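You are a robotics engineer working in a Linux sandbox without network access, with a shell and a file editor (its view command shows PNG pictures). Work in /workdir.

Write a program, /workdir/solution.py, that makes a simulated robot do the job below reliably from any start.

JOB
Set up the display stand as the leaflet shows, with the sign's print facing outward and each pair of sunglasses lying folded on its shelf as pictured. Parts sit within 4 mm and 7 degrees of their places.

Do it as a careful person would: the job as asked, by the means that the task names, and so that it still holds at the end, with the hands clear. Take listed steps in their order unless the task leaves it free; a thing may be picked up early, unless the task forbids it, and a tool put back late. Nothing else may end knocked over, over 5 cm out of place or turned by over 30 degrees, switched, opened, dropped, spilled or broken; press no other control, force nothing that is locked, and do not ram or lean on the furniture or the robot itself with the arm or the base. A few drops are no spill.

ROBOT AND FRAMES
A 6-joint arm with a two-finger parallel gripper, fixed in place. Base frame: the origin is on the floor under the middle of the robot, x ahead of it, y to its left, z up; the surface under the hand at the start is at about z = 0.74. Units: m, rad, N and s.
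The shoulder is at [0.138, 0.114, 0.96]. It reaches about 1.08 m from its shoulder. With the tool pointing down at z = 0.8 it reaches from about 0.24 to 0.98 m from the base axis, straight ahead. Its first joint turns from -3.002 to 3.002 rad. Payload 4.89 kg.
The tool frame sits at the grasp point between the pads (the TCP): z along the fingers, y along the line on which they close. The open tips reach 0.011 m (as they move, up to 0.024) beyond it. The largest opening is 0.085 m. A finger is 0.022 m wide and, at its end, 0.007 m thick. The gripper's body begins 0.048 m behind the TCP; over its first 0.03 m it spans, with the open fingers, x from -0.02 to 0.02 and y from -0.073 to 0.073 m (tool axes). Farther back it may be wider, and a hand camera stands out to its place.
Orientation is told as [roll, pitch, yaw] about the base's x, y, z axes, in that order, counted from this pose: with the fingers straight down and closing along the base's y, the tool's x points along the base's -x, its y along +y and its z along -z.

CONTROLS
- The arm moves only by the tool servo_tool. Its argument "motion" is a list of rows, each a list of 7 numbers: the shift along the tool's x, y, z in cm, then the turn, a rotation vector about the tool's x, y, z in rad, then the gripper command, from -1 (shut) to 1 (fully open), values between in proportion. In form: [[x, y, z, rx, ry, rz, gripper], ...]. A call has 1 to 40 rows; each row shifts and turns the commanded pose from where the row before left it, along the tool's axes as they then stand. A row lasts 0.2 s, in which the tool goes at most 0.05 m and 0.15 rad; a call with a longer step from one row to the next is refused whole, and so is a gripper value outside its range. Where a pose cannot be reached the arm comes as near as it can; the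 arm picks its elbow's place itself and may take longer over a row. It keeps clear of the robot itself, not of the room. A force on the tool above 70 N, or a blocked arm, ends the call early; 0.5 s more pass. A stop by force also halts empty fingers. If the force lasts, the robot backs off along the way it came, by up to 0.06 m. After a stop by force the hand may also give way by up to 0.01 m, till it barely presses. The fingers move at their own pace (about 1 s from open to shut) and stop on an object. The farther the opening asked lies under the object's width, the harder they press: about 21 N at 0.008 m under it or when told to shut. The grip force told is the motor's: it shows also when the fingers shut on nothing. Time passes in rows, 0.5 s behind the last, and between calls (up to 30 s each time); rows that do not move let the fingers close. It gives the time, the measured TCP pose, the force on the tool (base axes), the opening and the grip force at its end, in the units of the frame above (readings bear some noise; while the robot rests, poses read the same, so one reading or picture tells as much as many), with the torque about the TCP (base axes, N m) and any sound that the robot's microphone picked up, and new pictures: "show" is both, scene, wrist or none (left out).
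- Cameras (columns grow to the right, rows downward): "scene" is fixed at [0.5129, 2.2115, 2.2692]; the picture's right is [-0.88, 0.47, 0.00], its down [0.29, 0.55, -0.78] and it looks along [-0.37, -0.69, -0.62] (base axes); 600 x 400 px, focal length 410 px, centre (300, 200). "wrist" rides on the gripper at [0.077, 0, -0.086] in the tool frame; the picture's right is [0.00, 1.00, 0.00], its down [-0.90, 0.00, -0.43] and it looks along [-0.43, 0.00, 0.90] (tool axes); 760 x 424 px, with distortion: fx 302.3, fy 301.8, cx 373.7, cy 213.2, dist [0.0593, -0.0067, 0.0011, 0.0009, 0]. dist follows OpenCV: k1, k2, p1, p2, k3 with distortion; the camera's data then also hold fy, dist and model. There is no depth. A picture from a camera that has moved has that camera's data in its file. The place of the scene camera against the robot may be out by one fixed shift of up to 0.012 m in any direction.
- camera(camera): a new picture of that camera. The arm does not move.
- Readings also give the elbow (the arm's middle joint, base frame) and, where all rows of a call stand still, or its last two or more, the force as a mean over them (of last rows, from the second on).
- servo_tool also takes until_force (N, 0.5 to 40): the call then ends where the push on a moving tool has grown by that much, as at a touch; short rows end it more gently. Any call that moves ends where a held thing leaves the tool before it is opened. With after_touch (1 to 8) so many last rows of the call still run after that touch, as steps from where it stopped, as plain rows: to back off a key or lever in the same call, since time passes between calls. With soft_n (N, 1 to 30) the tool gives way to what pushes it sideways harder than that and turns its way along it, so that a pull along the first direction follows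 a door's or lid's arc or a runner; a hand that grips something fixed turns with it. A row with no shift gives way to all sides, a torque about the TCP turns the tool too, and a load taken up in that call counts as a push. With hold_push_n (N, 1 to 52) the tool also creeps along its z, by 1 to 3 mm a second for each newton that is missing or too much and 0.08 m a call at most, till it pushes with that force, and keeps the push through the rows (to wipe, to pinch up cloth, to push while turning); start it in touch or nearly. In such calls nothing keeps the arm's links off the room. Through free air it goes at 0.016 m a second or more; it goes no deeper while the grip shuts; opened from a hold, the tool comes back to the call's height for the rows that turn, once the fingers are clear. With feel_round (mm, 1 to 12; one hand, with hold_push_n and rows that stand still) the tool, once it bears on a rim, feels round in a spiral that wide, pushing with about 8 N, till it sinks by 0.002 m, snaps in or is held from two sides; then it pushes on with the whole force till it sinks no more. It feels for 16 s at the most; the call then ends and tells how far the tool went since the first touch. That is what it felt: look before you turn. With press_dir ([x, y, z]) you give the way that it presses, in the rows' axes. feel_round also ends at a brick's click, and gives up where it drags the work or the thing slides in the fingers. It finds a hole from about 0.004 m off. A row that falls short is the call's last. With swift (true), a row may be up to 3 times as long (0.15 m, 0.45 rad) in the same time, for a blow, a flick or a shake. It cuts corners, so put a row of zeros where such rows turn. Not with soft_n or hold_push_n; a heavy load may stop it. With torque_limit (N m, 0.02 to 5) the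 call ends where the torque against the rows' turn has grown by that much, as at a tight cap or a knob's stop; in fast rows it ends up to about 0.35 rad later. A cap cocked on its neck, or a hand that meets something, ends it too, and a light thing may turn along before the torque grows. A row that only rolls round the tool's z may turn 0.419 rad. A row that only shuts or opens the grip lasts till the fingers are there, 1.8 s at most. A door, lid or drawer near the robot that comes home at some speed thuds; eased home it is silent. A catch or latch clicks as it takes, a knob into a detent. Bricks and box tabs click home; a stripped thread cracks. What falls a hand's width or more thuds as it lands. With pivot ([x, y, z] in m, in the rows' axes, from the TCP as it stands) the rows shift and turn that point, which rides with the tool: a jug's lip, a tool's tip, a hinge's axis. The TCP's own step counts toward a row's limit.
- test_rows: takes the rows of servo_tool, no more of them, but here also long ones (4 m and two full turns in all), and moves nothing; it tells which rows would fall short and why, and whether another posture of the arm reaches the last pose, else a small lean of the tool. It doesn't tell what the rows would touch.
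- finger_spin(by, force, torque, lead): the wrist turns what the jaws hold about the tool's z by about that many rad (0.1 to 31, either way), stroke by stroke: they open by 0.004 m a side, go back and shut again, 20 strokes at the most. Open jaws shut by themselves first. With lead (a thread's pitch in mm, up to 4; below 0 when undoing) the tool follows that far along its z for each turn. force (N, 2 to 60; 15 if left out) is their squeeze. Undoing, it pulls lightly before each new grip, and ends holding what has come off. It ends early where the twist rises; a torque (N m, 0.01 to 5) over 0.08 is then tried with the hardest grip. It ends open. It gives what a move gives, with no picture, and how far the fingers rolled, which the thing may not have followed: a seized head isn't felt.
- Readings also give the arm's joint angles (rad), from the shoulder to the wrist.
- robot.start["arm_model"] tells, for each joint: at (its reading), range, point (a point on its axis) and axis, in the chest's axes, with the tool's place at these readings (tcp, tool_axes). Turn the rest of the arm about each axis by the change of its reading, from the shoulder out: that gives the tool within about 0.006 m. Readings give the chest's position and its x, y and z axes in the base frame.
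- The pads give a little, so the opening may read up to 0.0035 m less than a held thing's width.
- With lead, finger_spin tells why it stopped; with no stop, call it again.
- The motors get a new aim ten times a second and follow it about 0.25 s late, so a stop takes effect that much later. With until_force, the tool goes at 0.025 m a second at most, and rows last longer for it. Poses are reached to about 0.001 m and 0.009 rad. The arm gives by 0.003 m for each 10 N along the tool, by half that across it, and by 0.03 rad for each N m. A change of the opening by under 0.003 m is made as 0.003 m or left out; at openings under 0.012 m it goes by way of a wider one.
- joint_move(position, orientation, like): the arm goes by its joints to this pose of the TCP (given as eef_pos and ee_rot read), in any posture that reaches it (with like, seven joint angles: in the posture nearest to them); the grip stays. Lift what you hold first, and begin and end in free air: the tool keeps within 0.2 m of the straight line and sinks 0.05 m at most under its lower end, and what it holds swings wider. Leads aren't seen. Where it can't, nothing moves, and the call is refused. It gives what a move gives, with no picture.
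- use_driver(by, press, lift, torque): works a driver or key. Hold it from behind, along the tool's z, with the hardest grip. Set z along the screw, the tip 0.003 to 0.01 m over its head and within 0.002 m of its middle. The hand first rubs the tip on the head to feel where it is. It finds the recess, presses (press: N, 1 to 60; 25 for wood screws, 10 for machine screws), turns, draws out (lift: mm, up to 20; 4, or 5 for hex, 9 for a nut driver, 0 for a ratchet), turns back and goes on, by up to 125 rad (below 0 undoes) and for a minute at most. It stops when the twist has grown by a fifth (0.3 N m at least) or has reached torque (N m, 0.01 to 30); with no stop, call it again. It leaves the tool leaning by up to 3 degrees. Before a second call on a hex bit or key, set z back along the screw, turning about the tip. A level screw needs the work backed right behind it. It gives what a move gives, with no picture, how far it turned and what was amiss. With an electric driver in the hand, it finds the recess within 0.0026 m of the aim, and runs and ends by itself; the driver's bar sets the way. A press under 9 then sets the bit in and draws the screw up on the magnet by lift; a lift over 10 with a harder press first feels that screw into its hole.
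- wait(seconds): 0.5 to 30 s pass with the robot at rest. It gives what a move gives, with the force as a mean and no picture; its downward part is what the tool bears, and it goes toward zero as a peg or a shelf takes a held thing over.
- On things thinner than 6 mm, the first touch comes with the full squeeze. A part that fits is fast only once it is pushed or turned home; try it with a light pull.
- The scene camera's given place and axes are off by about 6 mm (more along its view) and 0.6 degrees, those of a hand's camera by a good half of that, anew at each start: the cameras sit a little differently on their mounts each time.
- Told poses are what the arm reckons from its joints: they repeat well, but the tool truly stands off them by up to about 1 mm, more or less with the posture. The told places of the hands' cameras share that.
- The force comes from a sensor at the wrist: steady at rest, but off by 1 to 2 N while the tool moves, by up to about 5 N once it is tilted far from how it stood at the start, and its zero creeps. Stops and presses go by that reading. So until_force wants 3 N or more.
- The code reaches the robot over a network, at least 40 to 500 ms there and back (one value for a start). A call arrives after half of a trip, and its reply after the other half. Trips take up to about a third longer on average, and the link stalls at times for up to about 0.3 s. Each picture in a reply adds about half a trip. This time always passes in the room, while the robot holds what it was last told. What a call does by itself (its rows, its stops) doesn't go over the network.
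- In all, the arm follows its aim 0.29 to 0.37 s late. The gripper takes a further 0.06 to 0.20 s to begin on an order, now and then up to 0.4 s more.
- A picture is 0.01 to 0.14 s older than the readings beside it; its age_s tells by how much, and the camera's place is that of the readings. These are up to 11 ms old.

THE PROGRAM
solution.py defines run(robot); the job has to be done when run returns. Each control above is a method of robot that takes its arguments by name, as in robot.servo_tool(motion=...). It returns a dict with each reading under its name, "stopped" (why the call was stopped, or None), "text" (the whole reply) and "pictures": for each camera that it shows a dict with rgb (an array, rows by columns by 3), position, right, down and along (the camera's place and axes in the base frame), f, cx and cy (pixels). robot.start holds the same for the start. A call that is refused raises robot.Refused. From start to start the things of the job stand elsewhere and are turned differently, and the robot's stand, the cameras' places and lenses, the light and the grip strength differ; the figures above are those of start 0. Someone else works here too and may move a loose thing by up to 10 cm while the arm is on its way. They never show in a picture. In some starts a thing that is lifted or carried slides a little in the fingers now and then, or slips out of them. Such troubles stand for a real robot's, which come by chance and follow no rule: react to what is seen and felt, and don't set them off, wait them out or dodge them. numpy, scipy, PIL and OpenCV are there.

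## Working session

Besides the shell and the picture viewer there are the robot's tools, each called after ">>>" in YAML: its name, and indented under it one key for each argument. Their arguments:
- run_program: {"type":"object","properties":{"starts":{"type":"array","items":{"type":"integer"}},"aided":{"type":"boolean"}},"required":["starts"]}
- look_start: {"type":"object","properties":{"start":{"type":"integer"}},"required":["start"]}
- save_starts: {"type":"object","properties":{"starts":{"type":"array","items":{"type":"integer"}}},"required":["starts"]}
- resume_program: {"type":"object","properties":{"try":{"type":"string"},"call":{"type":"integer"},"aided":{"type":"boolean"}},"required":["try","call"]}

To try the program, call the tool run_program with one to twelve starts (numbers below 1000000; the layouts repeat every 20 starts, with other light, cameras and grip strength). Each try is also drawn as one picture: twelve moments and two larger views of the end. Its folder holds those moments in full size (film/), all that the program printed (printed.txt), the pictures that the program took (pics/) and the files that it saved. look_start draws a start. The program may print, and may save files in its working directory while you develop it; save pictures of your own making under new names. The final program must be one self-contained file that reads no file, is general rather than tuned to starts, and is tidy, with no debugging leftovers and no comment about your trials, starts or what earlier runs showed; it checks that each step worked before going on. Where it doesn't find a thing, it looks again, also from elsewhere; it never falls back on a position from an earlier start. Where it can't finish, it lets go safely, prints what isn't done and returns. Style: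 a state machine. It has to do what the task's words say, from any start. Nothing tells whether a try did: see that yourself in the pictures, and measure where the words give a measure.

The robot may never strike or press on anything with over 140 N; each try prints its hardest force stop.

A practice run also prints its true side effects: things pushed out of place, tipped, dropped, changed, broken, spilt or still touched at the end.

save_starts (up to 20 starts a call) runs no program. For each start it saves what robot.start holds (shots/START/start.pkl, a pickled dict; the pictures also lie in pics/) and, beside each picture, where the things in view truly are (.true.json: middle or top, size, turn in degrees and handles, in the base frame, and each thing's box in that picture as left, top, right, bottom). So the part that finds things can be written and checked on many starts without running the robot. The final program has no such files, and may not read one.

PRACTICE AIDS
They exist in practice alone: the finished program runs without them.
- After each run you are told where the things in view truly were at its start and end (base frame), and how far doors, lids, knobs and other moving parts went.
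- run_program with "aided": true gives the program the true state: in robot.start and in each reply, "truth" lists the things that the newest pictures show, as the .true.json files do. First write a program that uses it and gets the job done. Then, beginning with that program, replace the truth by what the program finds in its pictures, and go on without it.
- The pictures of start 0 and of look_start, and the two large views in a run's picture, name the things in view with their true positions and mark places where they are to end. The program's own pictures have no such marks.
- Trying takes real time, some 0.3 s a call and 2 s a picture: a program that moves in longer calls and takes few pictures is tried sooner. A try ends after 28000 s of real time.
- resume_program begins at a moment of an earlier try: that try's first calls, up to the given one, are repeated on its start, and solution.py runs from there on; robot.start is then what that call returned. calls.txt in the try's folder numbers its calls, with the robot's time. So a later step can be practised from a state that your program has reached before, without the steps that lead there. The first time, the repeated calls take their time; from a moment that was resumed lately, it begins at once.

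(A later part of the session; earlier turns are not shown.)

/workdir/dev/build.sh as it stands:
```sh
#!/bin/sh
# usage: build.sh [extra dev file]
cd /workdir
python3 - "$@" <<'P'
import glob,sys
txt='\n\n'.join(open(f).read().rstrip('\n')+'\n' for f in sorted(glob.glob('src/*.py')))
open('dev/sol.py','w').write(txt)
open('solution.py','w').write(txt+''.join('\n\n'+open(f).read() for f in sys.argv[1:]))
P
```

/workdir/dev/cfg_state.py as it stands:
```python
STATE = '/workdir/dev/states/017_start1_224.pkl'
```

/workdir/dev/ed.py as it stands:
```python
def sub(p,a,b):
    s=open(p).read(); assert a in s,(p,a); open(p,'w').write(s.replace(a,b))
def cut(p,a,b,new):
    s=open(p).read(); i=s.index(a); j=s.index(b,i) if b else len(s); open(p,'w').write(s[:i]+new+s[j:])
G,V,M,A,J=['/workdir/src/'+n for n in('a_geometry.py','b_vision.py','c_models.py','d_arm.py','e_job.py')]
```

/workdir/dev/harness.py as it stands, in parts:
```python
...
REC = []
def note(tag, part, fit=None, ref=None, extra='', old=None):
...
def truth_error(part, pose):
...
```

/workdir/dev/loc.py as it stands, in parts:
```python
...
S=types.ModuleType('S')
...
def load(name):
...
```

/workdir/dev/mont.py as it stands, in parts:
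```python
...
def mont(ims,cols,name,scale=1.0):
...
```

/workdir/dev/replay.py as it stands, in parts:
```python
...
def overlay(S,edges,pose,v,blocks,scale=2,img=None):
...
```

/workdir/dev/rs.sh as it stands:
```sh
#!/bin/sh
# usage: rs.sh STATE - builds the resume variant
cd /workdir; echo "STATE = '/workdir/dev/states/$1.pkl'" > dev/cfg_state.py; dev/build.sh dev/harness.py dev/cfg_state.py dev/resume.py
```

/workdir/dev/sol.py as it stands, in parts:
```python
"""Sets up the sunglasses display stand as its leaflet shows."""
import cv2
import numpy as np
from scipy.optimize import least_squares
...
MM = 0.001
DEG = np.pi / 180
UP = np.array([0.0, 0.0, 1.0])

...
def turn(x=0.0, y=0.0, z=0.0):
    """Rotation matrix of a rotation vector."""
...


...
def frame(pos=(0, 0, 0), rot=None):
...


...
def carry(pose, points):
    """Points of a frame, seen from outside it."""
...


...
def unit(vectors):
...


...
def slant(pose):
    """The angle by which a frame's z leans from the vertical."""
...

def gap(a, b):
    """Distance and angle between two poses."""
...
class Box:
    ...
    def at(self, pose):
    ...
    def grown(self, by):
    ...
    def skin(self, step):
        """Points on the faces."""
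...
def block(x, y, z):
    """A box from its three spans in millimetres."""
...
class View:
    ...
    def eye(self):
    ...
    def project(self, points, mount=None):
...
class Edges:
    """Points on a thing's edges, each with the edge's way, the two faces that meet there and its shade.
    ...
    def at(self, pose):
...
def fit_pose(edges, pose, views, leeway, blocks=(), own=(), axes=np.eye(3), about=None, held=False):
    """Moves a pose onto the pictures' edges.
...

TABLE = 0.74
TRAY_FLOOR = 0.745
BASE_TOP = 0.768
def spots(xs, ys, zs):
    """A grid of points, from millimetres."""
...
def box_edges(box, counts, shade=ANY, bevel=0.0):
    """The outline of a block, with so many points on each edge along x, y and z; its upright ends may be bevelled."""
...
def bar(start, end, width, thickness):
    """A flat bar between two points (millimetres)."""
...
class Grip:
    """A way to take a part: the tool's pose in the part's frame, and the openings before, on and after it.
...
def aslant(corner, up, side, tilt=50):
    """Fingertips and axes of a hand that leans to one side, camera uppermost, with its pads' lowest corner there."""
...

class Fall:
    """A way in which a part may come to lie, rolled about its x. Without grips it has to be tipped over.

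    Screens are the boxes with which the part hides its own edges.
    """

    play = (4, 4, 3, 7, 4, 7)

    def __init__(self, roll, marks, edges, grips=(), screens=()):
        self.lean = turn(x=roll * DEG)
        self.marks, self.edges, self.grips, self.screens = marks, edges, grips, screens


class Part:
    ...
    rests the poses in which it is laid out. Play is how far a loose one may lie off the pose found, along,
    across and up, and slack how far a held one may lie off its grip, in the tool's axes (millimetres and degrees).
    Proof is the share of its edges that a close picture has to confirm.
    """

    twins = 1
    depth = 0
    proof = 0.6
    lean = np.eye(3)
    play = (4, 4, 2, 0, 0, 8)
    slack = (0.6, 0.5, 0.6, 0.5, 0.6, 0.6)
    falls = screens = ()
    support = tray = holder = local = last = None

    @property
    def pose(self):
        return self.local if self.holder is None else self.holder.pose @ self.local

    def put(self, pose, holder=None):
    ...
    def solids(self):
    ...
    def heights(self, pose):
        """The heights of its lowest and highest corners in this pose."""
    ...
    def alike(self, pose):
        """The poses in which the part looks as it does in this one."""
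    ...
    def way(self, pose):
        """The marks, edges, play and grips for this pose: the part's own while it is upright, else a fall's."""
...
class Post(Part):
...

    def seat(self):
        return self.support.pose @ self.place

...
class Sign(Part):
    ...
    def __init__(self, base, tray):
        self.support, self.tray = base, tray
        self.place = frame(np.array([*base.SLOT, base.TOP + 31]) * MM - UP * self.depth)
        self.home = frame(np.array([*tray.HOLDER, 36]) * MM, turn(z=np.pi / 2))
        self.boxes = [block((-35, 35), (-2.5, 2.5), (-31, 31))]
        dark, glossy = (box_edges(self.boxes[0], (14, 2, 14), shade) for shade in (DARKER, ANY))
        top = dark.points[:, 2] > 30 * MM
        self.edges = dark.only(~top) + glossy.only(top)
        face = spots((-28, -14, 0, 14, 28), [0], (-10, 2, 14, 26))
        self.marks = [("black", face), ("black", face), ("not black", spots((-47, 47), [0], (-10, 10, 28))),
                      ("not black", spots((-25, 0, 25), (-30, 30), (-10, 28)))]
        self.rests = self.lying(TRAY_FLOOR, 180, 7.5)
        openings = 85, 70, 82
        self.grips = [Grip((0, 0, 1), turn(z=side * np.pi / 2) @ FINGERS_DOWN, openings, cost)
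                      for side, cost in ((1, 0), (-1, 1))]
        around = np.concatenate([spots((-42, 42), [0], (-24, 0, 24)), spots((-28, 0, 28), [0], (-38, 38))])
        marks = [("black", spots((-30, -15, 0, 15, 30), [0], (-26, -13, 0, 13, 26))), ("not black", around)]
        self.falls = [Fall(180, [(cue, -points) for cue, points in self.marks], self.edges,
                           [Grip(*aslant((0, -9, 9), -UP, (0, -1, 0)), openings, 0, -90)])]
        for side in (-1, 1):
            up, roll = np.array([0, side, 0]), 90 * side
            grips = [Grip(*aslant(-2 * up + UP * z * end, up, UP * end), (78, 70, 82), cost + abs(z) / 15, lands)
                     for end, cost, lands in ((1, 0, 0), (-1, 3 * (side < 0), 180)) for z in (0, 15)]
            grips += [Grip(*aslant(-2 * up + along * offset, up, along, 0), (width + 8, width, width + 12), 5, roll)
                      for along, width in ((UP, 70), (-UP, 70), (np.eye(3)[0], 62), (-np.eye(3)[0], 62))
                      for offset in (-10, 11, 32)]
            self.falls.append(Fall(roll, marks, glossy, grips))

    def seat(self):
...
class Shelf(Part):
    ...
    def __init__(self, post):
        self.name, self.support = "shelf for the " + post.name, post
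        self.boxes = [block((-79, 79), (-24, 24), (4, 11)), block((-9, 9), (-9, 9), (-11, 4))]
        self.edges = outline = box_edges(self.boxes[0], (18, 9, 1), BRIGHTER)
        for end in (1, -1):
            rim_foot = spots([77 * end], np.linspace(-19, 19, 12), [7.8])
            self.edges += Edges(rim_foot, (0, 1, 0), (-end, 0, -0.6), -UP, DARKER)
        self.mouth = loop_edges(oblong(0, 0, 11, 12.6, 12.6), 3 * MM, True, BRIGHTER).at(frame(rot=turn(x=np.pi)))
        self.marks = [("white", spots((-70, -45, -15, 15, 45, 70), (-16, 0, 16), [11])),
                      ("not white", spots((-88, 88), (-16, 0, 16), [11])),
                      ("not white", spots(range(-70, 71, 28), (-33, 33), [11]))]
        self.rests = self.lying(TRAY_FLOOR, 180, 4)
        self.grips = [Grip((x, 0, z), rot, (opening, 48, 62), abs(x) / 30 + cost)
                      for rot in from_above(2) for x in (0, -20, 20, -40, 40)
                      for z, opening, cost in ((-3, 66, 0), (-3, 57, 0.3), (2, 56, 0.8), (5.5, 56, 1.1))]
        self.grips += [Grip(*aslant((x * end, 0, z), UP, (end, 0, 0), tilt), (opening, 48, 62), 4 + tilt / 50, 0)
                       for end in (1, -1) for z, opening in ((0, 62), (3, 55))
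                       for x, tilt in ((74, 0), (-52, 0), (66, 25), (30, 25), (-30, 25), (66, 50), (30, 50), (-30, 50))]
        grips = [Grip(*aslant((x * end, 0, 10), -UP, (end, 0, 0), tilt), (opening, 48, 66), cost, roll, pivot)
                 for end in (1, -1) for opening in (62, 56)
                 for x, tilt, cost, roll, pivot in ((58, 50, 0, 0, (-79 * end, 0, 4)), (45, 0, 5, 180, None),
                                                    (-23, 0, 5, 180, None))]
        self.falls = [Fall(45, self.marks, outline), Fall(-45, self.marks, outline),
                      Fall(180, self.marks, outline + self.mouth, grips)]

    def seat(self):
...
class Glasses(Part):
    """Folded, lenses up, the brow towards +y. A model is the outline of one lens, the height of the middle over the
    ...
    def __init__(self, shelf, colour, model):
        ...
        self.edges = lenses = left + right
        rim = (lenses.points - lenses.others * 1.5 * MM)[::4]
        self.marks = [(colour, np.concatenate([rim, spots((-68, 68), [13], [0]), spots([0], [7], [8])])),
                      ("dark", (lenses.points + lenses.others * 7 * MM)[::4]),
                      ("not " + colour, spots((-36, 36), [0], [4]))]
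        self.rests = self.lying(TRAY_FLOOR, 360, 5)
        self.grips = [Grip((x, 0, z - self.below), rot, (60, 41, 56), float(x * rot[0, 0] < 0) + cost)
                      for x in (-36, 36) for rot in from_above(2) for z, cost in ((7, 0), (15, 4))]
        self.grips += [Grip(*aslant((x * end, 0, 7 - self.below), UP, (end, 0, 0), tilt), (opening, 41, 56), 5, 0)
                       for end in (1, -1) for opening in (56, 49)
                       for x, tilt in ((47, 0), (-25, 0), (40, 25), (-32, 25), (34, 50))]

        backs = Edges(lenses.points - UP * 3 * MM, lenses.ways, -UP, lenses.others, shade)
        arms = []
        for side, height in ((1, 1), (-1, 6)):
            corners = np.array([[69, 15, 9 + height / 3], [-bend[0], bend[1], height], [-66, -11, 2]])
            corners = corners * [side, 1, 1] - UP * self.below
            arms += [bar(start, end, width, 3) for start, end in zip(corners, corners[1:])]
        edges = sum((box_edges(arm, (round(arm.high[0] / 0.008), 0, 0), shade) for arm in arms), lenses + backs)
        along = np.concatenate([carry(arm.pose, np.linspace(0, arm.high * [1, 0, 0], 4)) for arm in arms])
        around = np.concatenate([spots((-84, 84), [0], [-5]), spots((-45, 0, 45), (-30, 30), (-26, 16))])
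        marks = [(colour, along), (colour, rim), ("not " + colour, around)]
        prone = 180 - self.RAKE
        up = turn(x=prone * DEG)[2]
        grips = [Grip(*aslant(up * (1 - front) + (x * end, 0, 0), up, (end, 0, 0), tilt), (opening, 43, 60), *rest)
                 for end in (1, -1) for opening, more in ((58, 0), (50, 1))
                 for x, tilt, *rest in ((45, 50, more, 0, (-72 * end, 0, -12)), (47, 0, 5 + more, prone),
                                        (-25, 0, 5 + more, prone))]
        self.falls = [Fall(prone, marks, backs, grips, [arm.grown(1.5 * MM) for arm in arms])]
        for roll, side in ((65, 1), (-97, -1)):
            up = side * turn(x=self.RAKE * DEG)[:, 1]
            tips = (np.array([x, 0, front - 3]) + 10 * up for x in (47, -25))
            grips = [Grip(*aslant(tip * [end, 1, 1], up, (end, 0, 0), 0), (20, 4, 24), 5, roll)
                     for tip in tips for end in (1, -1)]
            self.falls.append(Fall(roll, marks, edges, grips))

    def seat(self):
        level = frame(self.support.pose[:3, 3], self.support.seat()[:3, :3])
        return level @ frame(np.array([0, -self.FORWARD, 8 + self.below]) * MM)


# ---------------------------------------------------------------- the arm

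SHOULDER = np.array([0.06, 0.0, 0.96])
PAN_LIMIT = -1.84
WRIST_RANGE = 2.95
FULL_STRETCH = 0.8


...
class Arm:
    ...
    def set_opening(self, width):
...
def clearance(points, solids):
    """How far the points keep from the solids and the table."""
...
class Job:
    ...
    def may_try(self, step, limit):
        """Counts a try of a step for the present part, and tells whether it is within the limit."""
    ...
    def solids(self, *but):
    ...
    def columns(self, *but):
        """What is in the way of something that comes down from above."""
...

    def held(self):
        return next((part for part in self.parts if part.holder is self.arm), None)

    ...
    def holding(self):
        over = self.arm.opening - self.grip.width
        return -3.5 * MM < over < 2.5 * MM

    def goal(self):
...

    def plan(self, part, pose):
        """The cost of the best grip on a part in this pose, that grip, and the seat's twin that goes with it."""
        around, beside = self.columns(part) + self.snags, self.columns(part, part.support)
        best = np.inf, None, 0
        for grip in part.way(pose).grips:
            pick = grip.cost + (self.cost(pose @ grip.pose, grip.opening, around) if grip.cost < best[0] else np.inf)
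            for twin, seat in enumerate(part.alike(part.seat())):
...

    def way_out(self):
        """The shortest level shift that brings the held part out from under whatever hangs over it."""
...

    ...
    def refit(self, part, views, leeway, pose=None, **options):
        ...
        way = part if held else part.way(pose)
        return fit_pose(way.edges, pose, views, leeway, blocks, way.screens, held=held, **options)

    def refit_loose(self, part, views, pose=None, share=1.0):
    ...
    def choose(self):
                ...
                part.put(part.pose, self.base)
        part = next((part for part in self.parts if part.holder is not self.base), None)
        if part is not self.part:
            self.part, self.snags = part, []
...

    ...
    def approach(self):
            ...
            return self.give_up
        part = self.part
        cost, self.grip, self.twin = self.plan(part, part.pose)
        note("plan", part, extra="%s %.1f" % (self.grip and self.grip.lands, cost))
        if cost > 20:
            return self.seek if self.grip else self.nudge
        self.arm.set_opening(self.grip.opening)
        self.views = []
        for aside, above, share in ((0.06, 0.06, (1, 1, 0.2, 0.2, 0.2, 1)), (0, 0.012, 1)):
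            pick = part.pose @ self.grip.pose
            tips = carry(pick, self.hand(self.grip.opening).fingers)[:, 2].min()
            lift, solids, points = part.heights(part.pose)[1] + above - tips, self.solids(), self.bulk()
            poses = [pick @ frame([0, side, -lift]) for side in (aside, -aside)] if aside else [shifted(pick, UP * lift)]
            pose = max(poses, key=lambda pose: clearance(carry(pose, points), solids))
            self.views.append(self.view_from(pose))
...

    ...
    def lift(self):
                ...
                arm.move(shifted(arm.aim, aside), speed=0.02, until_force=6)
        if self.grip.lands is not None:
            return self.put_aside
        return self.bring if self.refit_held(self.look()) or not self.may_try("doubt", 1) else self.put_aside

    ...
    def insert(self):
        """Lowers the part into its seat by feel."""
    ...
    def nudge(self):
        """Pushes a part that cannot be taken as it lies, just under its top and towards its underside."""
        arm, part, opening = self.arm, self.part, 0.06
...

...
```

View /workdir/dev/b.png

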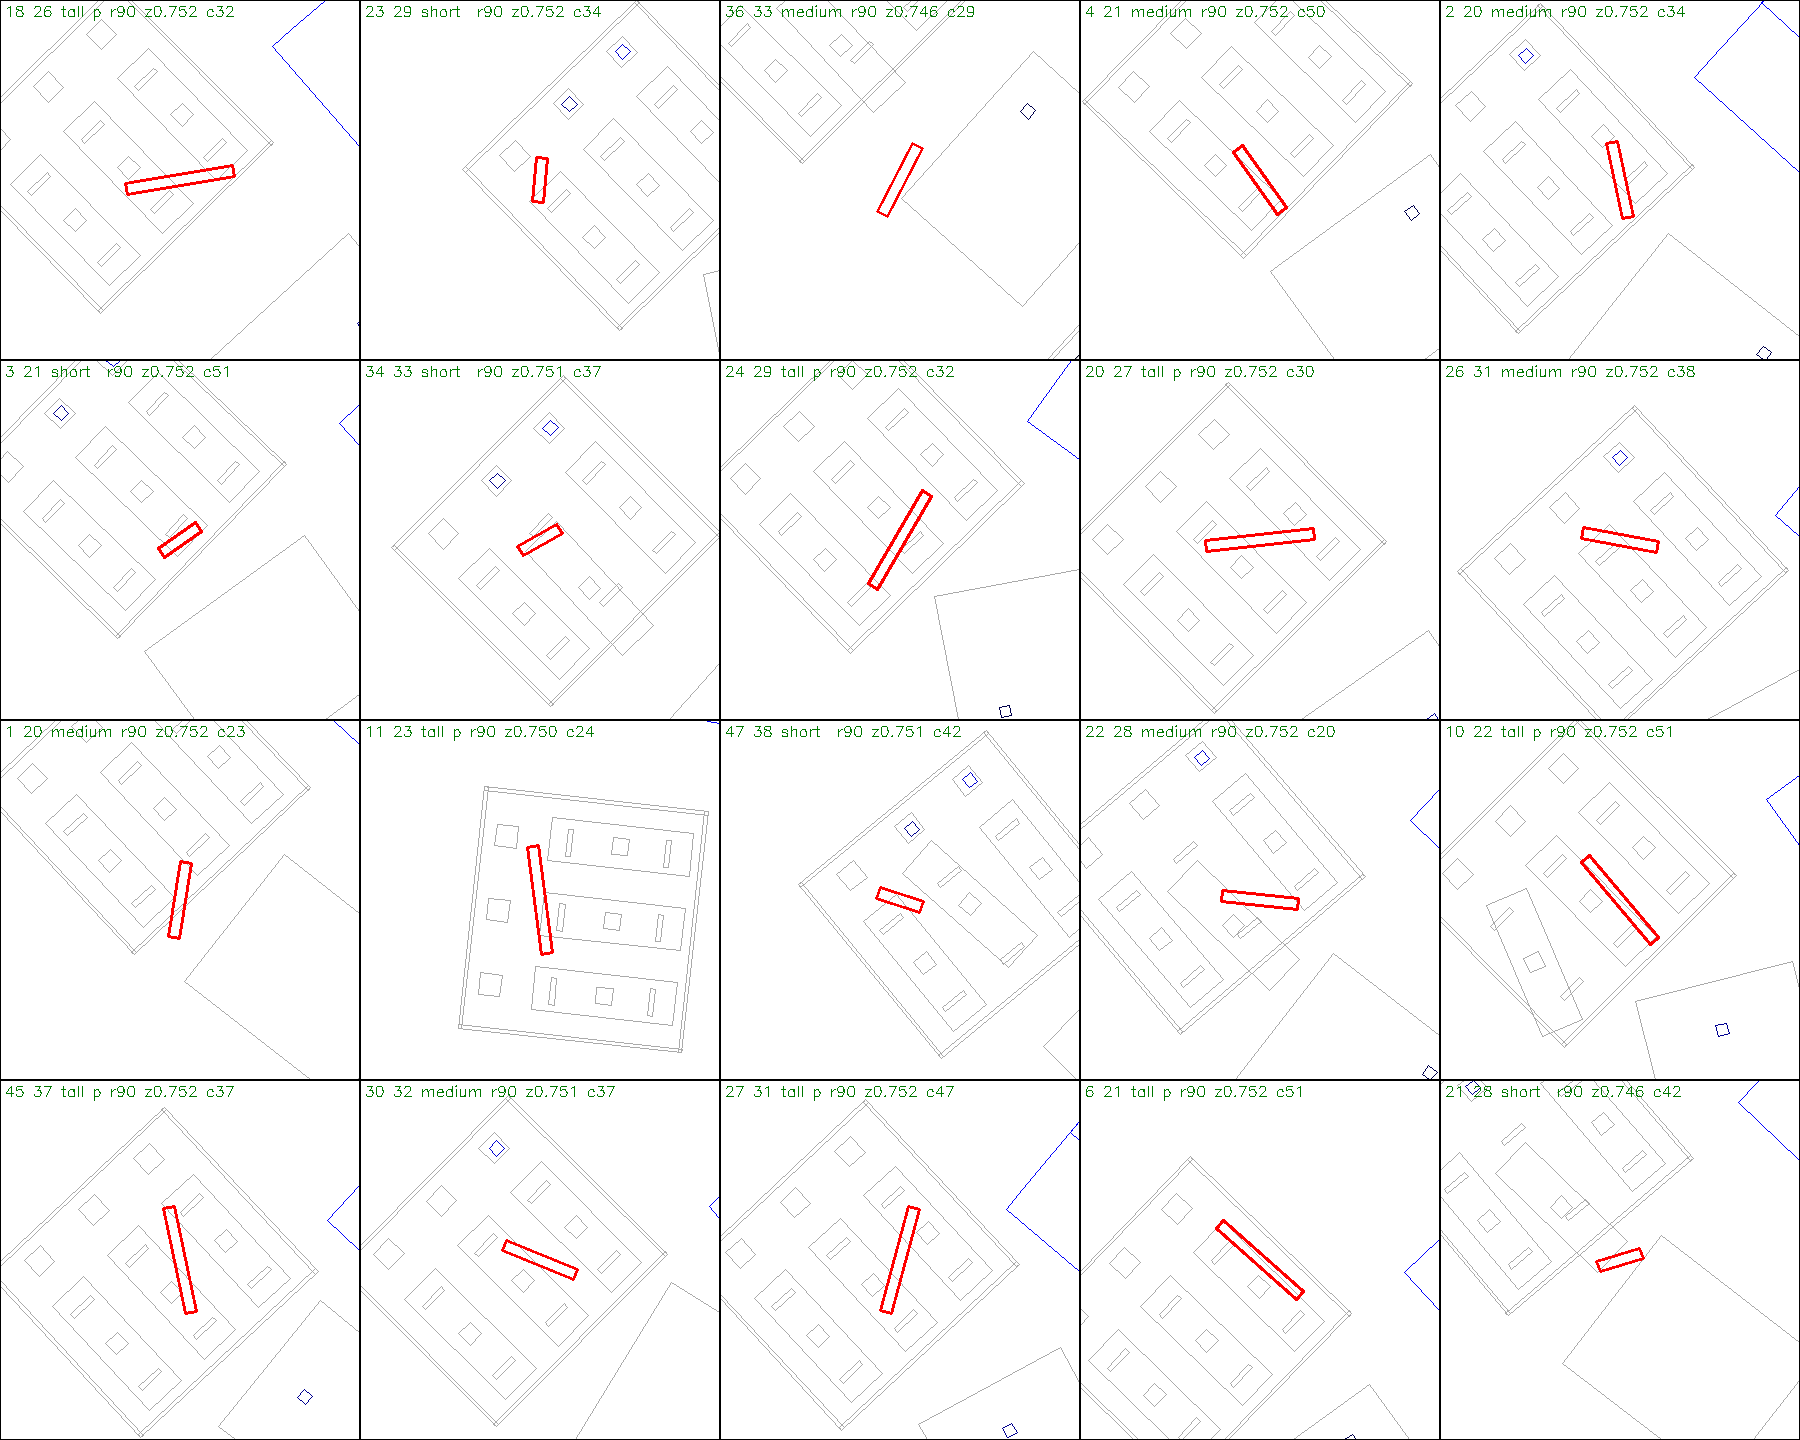

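```bash
cd /workdir
python3 - <<'P'
import sys; sys.path.insert(0,'dev')
from ed import *
sub(G,'import cv2\n','from itertools import product\n\nimport cv2\n')
sub(M,'''class Fall:
    """A way in which a part may come to lie, rolled about its x. Without grips it has to be tipped over.

    Screens are the boxes with which the part hides its own edges.
    """

    play = (4, 4, 3, 7, 4, 7)

    def __init__(self, roll, marks, edges, grips=(), screens=()):
        self.lean = turn(x=roll * DEG)
''','''def pinches(site, up, along, depth, openings, lands, banks=(0, -15, 15, -30, 30)):
    """Grips that fetch a part out of a tight place: across one site on it, with the hand leaning every way."""
    grips = []
    for end, tilt, bank in product((1, -1), (0, 25, 50), banks):
        tips, rot = aslant(np.multiply(up, -depth), up, np.multiply(along, end), tilt)
        spin = turn(*np.multiply(along, bank * DEG))
        grips.append(Grip(site + spin @ tips, spin @ rot, openings, 6 + tilt / 50 + abs(bank) / 10, lands))
    return grips


class Fall:
    """A way in which a part may come to lie, rolled about its x. On its edge, it can be tipped upright.

    Screens are the boxes with which the part hides its own edges.
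    """

    play = (4, 4, 3, 7, 4, 7)

    def __init__(self, roll, marks, edges, grips=(), screens=(), on_edge=False):
        self.lean, self.on_edge = turn(x=roll * DEG), on_edge
''')
sub(M,"    lean = np.eye(3)\n    play","    lean = np.eye(3)\n    on_edge = False\n    play")
sub(M,'''UP = ''' if False else '''        self.falls = [Fall(45, self.marks, outline), Fall(-45, self.marks, outline),
                      Fall(180, self.marks, outline + self.mouth, grips)]
''','''        grips += pinches(UP * -4, -UP, AHEAD, 4, (30, 18, 34), 180) + pinches(UP * -4, -UP, LEFT, 4, (30, 18, 34), 180)
        self.falls = [Fall(180, self.marks, outline + self.mouth, grips)]
        self.falls += [Fall(roll, self.marks, outline, on_edge=True) for roll in (45, -45)]
''')
sub(G,"UP = np.array([0.0, 0.0, 1.0])","AHEAD, LEFT, UP = np.eye(3)")
sub(M,"(np.eye(3)[0], 62), (-np.eye(3)[0], 62))","(AHEAD, 62), (-AHEAD, 62))")
cut(M,'''        self.grips += [Grip(*aslant((x * end, 0, 7 - self.below)''','''    def seat(self):
        level =''','''        self.grips += [Grip(*aslant((x * end, 0, 7 - self.below), UP, (end, 0, 0), tilt), (opening, 41, 56), 5, 0)
                       for end in (1, -1) for opening in (56, 49)
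                       for x, tilt in ((47, 0), (-25, 0), (40, 25), (-32, 25), (34, 50))]
        for x in (-38, 38):
            self.grips += pinches((x, 0, front - 3), UP, AHEAD, 8, (52, 41, 56), 0, (15, 30))
        self.grips += pinches((0, 3, front), UP, AHEAD, 8, (36, 17, 36), 0)

        raked = turn(x=self.RAKE * DEG)
        normal = raked[:, 2]
        backs = Edges(lenses.points - UP * 3 * MM, lenses.ways, -UP, lenses.others, shade)
        arms = []
        for side, height in ((1, 1), (-1, 6)):
            corners = np.array([[69, 15, 9 + height / 3], [-bend[0], bend[1], height], [-66, -11, 2]])
            corners = corners * [side, 1, 1] - UP * self.below
            arms += [bar(start, end, width, 3) for start, end in zip(corners, corners[1:])]
        along = np.concatenate([carry(arm.pose, np.linspace(0, arm.high * [1, 0, 0], 4)) for arm in arms])
        around = np.concatenate([spots((-84, 84), [0], [-5]), spots((-45, 0, 45), (-30, 30), (-26, 16))])
        marks = [(colour, along), (colour, rim), ("not " + colour, around)]
        prone = 180 - self.RAKE
        grips = [Grip(*aslant(normal * (front - 1) + (x * end, 0, 0), -normal, (end, 0, 0), tilt), (opening, 43, 60), *rest)
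                 for end in (1, -1) for opening, more in ((58, 0), (50, 1))
                 for x, tilt, *rest in ((45, 50, more, 0, (-72 * end, 0, -12)), (47, 0, 5 + more, prone),
                                        (-25, 0, 5 + more, prone))]
        for x in (-22, 0, 22):
            grips += pinches((x, bend[1] + 1.5, 4 - self.below), -normal, AHEAD, 7, (26, width + 1.5, 30), prone)
        self.falls = [Fall(prone, marks, backs, grips, [arm.grown(1.5 * MM) for arm in arms])]

        inward = unit(np.cross(normal, lenses.ways))
        edges = [box_edges(arm, (round(arm.high[0] / 0.008), 0, 0), shade) for arm in arms]
        for face, back in ((normal, 0), (-normal, RIM_T * MM)):
            points = lenses.points - normal * back
            edges += [Edges(points, lenses.ways, face, inward, shade),
                      Edges(points - inward * RIM_W * MM, lenses.ways, face, -inward, shade, True)]
        screens = [block((17 * side, 55 * side), (-14, 14), (front - 4, front - 3)).at(frame(rot=raked)) for side in (1, -1)]
        for roll, up in ((65, raked[:, 1]), (-88, -raked[:, 1])):
            grips = [grip for x in (-45, -28, 28, 45)
                     for grip in pinches((x, 0, front - 3) + 17 * up, up, AHEAD, 8, (18, 4.5, 22), roll)]
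            self.falls.append(Fall(roll, marks, sum(edges[1:], edges[0]), grips, screens, on_edge=True))

''')
sub(M,"TABLE = 0.74\n","RIM_T, RIM_W = 4, 2.8\nTABLE = 0.74\n")
P
cat > dev/t_edge.py <<'P'
from loc import *
ims=[]
C=[]
for name,guess in (('023_start12_348',None),('023_start15_180',None),('023_start12_310',None)):
    job,views,st=load(name);part=job.part
    t=[t for t in S.REC[0][2]['truth'] if t['name']==part.name][0]
    best=None
    for roll in ((-t['tilt'],) if '310' not in name else (-120,-100,-80,-48,48)):
      for pitch in ((0,) if '310' not in name else (-20,0,20)):
        pose=S.frame(t['centre'],S.turn(z=t['yaw']*S.DEG)@S.turn(y=pitch*S.DEG)@S.turn(x=roll*S.DEG));way=part.falls[-1]
        f=S.fit_pose(way.edges,pose,views,(2,2,2,4,4,3),[b.grown(.0015) for b in job.solids(part,job.leaflet,job.base,*job.trays)],way.screens)
        if best is None or f.quality>best.quality: best=f
    print(name,'q%.2f'%best.quality,S.truth_error(part,best.pose),'slant %.0f'%(S.slant(best.pose)/S.DEG));C.append((job,views,best.pose))
    for v in views:
        u=v.project(best.pose[:3,3]);sc=2.6
        im=overlay(S,way.edges,best.pose,v,[b.at(best.pose) for b in way.screens],sc);im=cv2.copyMakeBorder(im,250,250,250,250,0);x,y=np.clip((u*sc).astype(int),0,[int(760*sc),int(424*sc)])
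        ims.append(im[y+20:y+480,x+20:x+480].copy())
mont(ims[:8],4,'/workdir/dev/a.png')
for T in (3,3.5,4,4.5,5):
    row=[]
    for W in (2,2.5,3,3.5,4,5):
        S.RIM_T,S.RIM_W=T,W;q=[]
        for job,views,pose in C[:2]:
            p=job.part;g=S.Glasses(p.support,p.name.split()[0],S.Glasses.BOLD if 'teal' in p.name else S.Glasses.SLIM);way=g.falls[-1]
            q.append(S.fit_pose(way.edges,pose,views,(1,1,1,2,2,2),[b.grown(.0015) for b in job.solids(p,job.leaflet,job.base,*job.trays)],way.screens).quality)
        row.append('%.2f/%.2f'%tuple(q))
    print(T,*row)
P
dev/build.sh dev/harness.py; python3 dev/t_edge.py
```

```text
023_start12_348 q0.51  E[-1.  -1.4  0.1] -0 t92 slant 91
023_start15_180 q0.70  E[ 0.  -0.6  0.4] 1 t83 slant 83
023_start12_310 q0.54  E[-0.1  1.5  0.6] 0 t48 slant 50
3 0.52/0.67 0.52/0.70 0.52/0.72 0.52/0.74 0.52/0.74 0.52/0.69
3.5 0.52/0.67 0.52/0.70 0.51/0.72 0.52/0.74 0.51/0.73 0.51/0.68
4 0.52/0.66 0.52/0.70 0.52/0.71 0.52/0.73 0.51/0.72 0.50/0.63
4.5 0.51/0.66 0.51/0.69 0.51/0.71 0.51/0.71 0.50/0.69 0.47/0.62
5 0.48/0.65 0.48/0.68 0.48/0.68 0.47/0.68 0.47/0.65 0.42/0.61
```

View /workdir/dev/a.png

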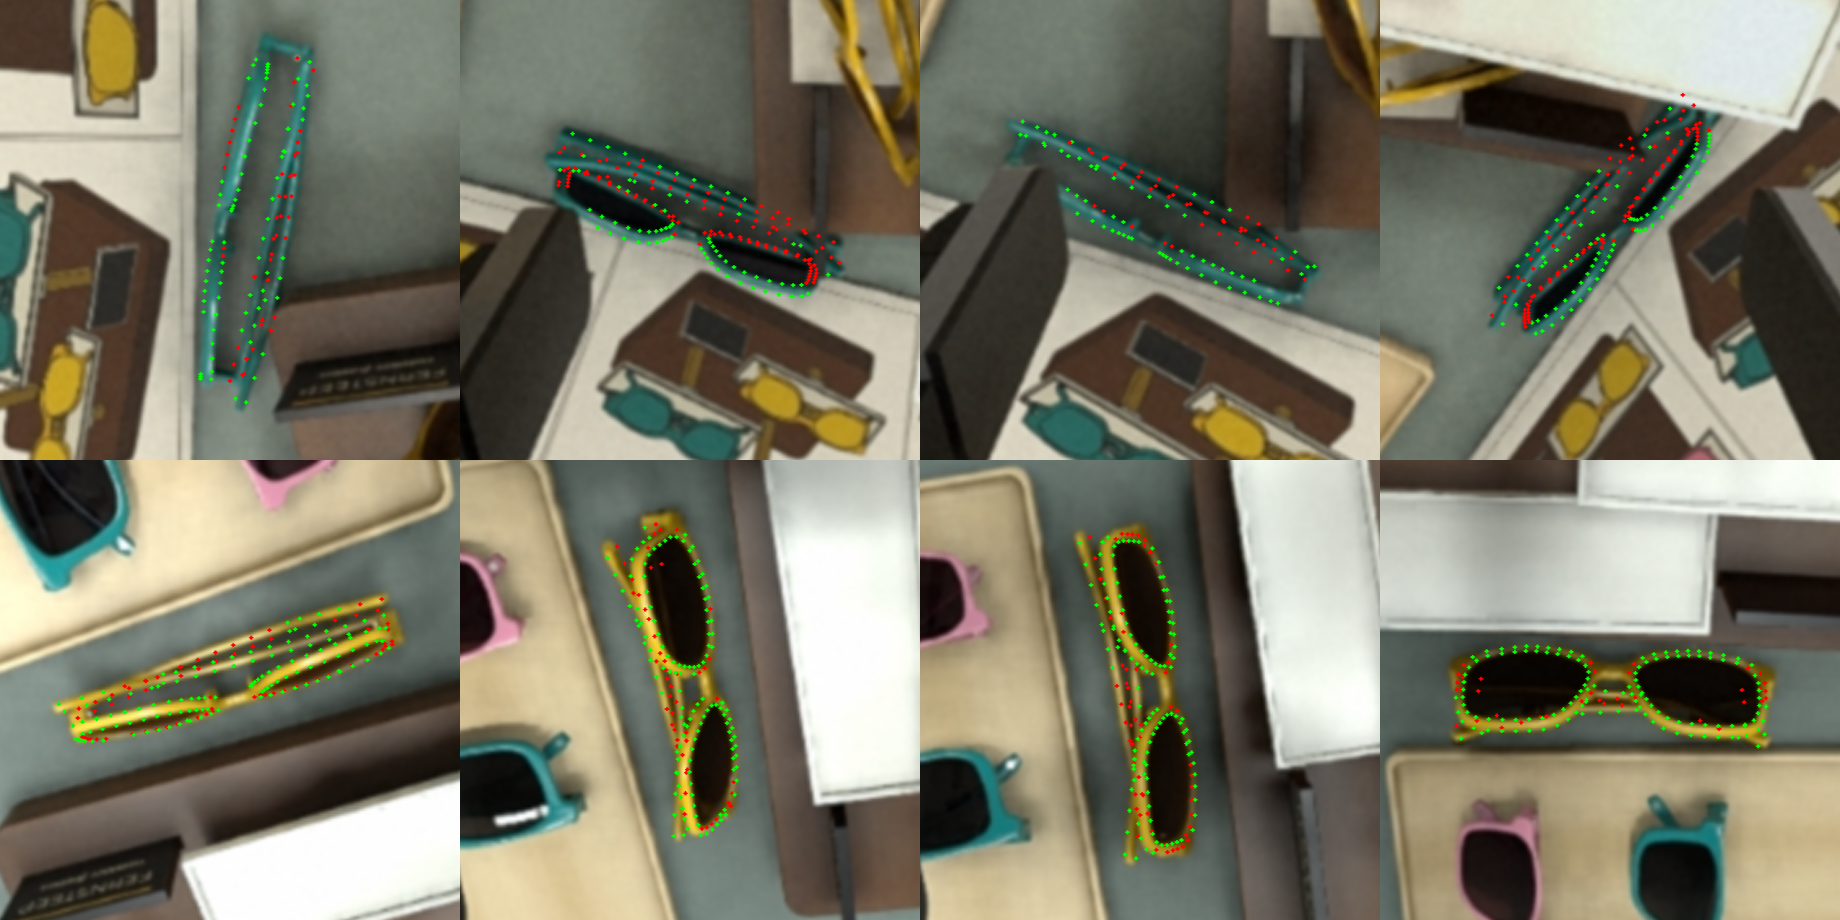

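```bash
cd /workdir && python3 - <<'P'
import sys; sys.path.insert(0,'dev')
from ed import *
sub(M,"RIM_T, RIM_W = 4, 2.8\n","")
sub(M,"""        for face, back in ((normal, 0), (-normal, RIM_T * MM)):
            points = lenses.points - normal * back
            edges += [Edges(points, lenses.ways, face, inward, shade),
                      Edges(points - inward * RIM_W * MM, lenses.ways, face, -inward, shade, True)]
""","""        for face, points in ((normal, lenses.points), (-normal, lenses.points - normal * 3.5 * MM)):
            edges += [Edges(points, lenses.ways, face, inward, shade),
                      Edges(points - inward * 3.5 * MM, lenses.ways, face, -inward, shade, True)]
""")
sub(M,"grips, screens, on_edge=True))","grips, screens, on_edge=True, par=0.7))")
sub(M,"""    Screens are the boxes with which the part hides its own edges.
""","""    Screens are the boxes with which the part hides its own edges, and par is the share of the rest that stand out.
""")
sub(M,"""screens=(), on_edge=False):
        self.lean, self.on_edge = turn(x=roll * DEG), on_edge
""","""screens=(), on_edge=False, par=1.0):
        self.lean, self.on_edge, self.par = turn(x=roll * DEG), on_edge, par
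""")
sub(M,"    on_edge = False\n","    on_edge = False\n    par = 1.0\n")
sub(J,"""        return fit_pose(way.edges, pose, views, leeway, blocks, way.screens, held=held, **options)
""","""        fit = fit_pose(way.edges, pose, views, leeway, blocks, way.screens, held=held, **options)
        fit.quality, fit.latest = min(fit.quality / way.par, 1), min(fit.latest / way.par, 1)
        return fit
""")
sub(J,"""    def held(self):
""","""    def due(self):
        \"\"\"The part of the leaflet's next step.\"\"\"
        return next((part for part in self.parts if part.holder is not self.base), None)

    def held(self):
""")
sub(J,"""        over = self.arm.opening - self.grip.width
        return -3.5 * MM < over < 2.5 * MM
""","""        \"\"\"Whether the fingers stand at the part's width; a rough grip will do for setting it aside.\"\"\"
        grip, opening = self.grip, self.arm.opening
        if grip.lands is None:
            return -3.5 * MM < opening - grip.width < 2.5 * MM
        return 0.3 * grip.width < opening < grip.opening - 3 * MM
""")
cut(J,"    def plan(self, part, pose):","    def way_out(self):",'''    def plan(self, part, pose, *but):
        """The cost of the best grip on a part in this pose, that grip, and the seat's twin that goes with it."""
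        around, beside = self.columns(part, *but) + self.snags, self.columns(part, part.support, *but)
        best = np.inf, None, 0
        for grip in sorted(part.way(pose).grips, key=lambda grip: grip.cost):
            if grip.cost >= best[0]:
                break
            cost, places = grip.cost + self.cost(pose @ grip.pose, grip.opening, around), [0]
            if cost < best[0] and grip.lands is None and part is self.due():
                places = [self.cost(seat @ grip.pose, grip.release, beside) for seat in part.alike(part.seat())]
            if cost + min(places) < best[0]:
                best = cost + min(places), grip, int(np.argmin(places))
        return best

    def blocker(self, cost):
        """The loose shelf or pair of sunglasses that does most to make the part's best grip so costly, if any."""
        part = self.part
        near = [other for other in self.shelves + self.glasses if other is not part and other.holder is None
                and other.pose is not None and gap(other.pose, part.pose)[0] < 0.16]
        costs = [self.plan(part, part.pose, other)[0] + 0.2 * self.plan(other, other.pose)[0] for other in near]
        return near[np.argmin(costs)] if near and min(costs) < cost - 3 else None

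    def in_the_open(self, part):
        """Whether a part lies on the table or a tray, with room all round to fall over."""
        lowest = part.heights(part.pose)[0]
        points = np.concatenate([box.grown(0.035).skin(0.01) for box in part.solids()])
        return lowest < TRAY_FLOOR + 4 * MM and clearance(points[points[:, 2] > lowest + 4 * MM], self.columns(part)) > 0

''')
cut(J,'''        part = self.part
        cost, self.grip, self.twin = self.plan(part, part.pose)''',"        self.arm.set_opening(self.grip.opening)\n        self.views = []",'''        part = self.part
        cost, self.grip, self.twin = self.plan(part, part.pose)
        note("plan", part, extra="%s %.1f" % (self.grip and self.grip.lands, cost))
        if part.way(part.pose).on_edge and (not self.grip or self.in_the_open(part) and self.may_try("nudge", 3)):
            return self.nudge
        if cost > 16 and part is self.due() and self.may_try("clear", 3):
            self.part = self.blocker(cost) or part
            if self.part is not part:
                note("blocker", self.part)
                return self.approach
        if cost > 20 + 5 * min(self.tries.get(("hemmed in", part), 0), 3):
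            return self.seek if self.may_try("hemmed in", 4) else self.give_up
''')
sub(J,"""        if self.grip.lands is not None:
            return self.put_aside""","""        if self.grip.lands is not None or part is not self.due():
            return self.put_aside""")
sub(J,"        part = next((part for part in self.parts if part.holder is not self.base), None)\n        if part is not self.part","        part = self.due()\n        if part is not self.part")
sub(J,'''"""Pushes a part that cannot be taken as it lies, just under its top and towards its underside."""''','''"""Tips a part that stands on its edge: pushes it just under its top, towards its underside."""''')
P
dev/build.sh dev/harness.py; python3 dev/loc.py 023_start12_348 023_start15_180 023_start12_310 017_start1_373 023_start4_293 023_start12_386 023_start12_260 | cut -c1-200;  (python3 dev/mc.py Glasses 3 > /tmp/m1.txt) & (python3 dev/mc.py Shelf 3 > /tmp/m2.txt) ; wait; cat /tmp/m1.txt /tmp/m2.txt
```

```text
023_start12_348 teal sunglasses 5s  teal sung q0.73 s0.97 at [ 0.56  -0.402  0.763] yaw -146.2 E[-1.2 -1.3 -0.2] -0 t92 merit 0.54 slant 91
    plan 6.3 (-88, np.float64(0.018000000000000002), 'tilt 18') 0.0s
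023_start15_180 yellow sunglasses 2s  yellow su q1.00 s0.99 at [ 0.292 -0.438  0.76 ] yaw -45.3 E[-0.  -0.4  0.2] 1 t83 merit 0.74 slant 84
    plan 6.2 (-88, np.float64(0.018000000000000002), 'tilt 25') 0.1s
023_start12_310 yellow sunglasses 4s  yellow su q0.81 s0.85 at [ 0.468 -0.279  0.818] yaw -26.9 E[0.1 1.3 0.5] 0 t48 merit 0.56 slant 50
    plan 6.0 (65, np.float64(0.018000000000000002), 'tilt 31') 0.0s
017_start1_373 yellow sunglasses 1s  yellow su q0.99 s0.70 at [ 0.588 -0.413  0.744] yaw -113.1 E[-0.8  1.1  0.4] -0 t161 merit 0.74 slant 155
    plan 8.5 (161, np.float64(0.026000000000000002), 'tilt 26') 0.2s
023_start4_293 yellow sunglasses 2s  yellow su q0.92 s0.70 at [ 0.558 -0.42   0.744] yaw 50.2 E[0.1 1.2 0.2] 0 t161 merit 0.69 slant 161
    plan 31.1 (161, np.float64(0.026000000000000002), 'tilt 52') 0.4s
023_start12_386 pink sunglasses 5s  pink sung q0.93 s0.72 at [ 0.352 -0.312  0.751] yaw -107.5 E[0.2 0.4 1.1] 1 t155 merit 0.66 slant 151
    plan 6.2 (161, np.float64(0.026000000000000002), 'tilt 12') 0.1s
023_start12_260 yellow sunglasses 1s  yellow su q1.00 s1.00 at [ 0.43  -0.385  0.762] yaw -92.3 E[ 0.5  0.5 -0.4] -0 t21 merit 0.79 slant 22
    plan 6.3 (0, np.float64(0.049), 'tilt 22') 0.2s
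Glasses 0 162 >20: 0.09  >12: 0.11  >8: 0.24
Glasses 161 161 >20: 0.02  >12: 0.05  >8: 0.11
Glasses 65 162 >20: 0.01  >12: 0.01  >8: 0.07
Glasses -88 162 >20: 0.01  >12: 0.02  >8: 0.12
133s
Shelf 0 162 >20: 0.01  >12: 0.02  >8: 0.02
Shelf 180 162 >20: 0.00  >12: 0.00  >8: 0.00
Shelf 45 162 >20: 1.00  >12: 1.00  >8: 1.00
Shelf -45 162 >20: 1.00  >12: 1.00  >8: 1.00
65s
```

```bash
cd /workdir; dev/rs.sh 023_start15_180; cat dev/story.py
```

```text
"""story.py RUNGLOB.. - the recovery steps of runs, in short"""
import sys,re,glob
for f in sorted(sum([glob.glob(f'/workdir/runs/{a}*/log.txt') for a in sys.argv[1:]],[])):
    print('==',f.split('/')[-2]);first=None
    for l in open(f):
        l=l.rstrip()
        if not l: continue
        n,tag=int(l.split()[0]),l[3:15].strip().split()[0]
        q=re.search(r' q([\d.]+)',l)
        if tag=='calibrated': first=n
        if first is None or n==first: continue
        if tag in('stand','touch','final','gripped','down','LOST','held','wide'):
            if not (q and float(q[1])<.6) and not (tag=='down' and float(re.search(r'\(np.float64\(([-\d.]+)',l)[1])>2.5): continue
        if tag in('near','between') and float(q[1])>.7: continue
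        if tag=='plan' and 'None' in l and float(l.split()[-1])<3: continue
        if tag=='placed' and float(q[1])>.7: print(l[:24]); continue
        l=re.sub(r'np.float64|; the commanded pose is now the measured one| s\d\.\d\d','',l)
        print(re.sub(r' +',' ',l)[:170])
```

>>> resume_program:
  try: "023_start15"
  call: 180
  aided: true

```text
start 15: the program ran to its end; ended at 1069 s after 277 calls; force stops 0; side effects: none; picture: runs/027_start15/film.png
truly, at the start (base frame, m): walnut display base middle [0.383, -0.364, 0.754], turned -47.0 degrees; short brass post middle [0.615, -0.05, 0.77], turned -133.0 degrees; white display shelf middle [0.53, -0.142, 0.756], turned -133.0 degrees; yellow sunglasses middle [0.283, -0.611, 0.763], turned -133.0 degrees; medium brass post middle [0.676, -0.106, 0.787], turned -133.0 degrees; white display shelf middle [0.591, -0.198, 0.756], turned -133.0 degrees; teal sunglasses middle [0.224, -0.554, 0.765], turned -134.0 degrees; tall brass post middle [0.737, -0.163, 0.805], turned -133.0 degrees; white display shelf middle [0.652, -0.254, 0.756], turned -133.0 degrees; post tray middle [0.612, -0.176, 0.751], turned -133.0 degrees
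truly, at the end (base frame, m): walnut display base middle [0.384, -0.364, 0.754], turned -47.0 degrees; white display shelf middle [0.309, -0.358, 0.794], turned 135.0 degrees; yellow sunglasses middle [0.736, 0.077, 0.76], turned -150.0 degrees; white display shelf middle [0.425, -0.403, 0.829], turned 133.0 degrees; tall brass post middle [0.387, -0.284, 0.808], turned -137.0 degrees; white display shelf middle [0.388, -0.283, 0.864], turned 133.0 degrees; yellow sunglasses inner arm middle [0.734, 0.088, 0.749], turned to 0.6 degrees (shut 0.0, open 86.0); yellow sunglasses outer arm middle [0.724, 0.091, 0.748], turned to 4.0 degrees (shut 0.0, open 86.0); post tray middle [0.612, -0.176, 0.751], turned -133.0 degrees; brown sample box right front ear middle [0.63, -0.169, 0.531], turned to -0.0 degrees (shut 90.0, open 0.0)
truly, parts that move: brown sample box right lid wing turns from 90 (shut) to 0 (open) degrees: 0 at the start, 0 to 0 on the way, 0 at the end; brown sample box right back ear turns from 90 (shut) to 0 (open) degrees: 0 at the start, 0 to 0 on the way, 0 at the end; brown sample box lid turns from 90 (shut) to 0 (open) degrees: 0 at the start, 0 to 0 on the way, 0 at the end; brown sample box right side turns from 90 (shut) to 0 (open) degrees: 0 at the start, 0 to 0 on the way, 0 at the end; brown sample box right front ear turns from 90 (shut) to 0 (open) degrees: -0 at the start, -0 to -0 on the way, -0 at the end; yellow sunglasses inner arm turns from 0 (shut) to 86 (open) degrees: 0 at the start, 0 to 0.7 on the way, 0.6 at the end; yellow sunglasses outer arm turns from 0 (shut) to 86 (open) degrees: 0.8 at the start, 0.7 to 4.1 on the way, 4 at the end; pink sunglasses inner arm turns from 0 (shut) to 86 (open) degrees: -0 at the start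, -0 to -0 on the way, -0 at the end
```

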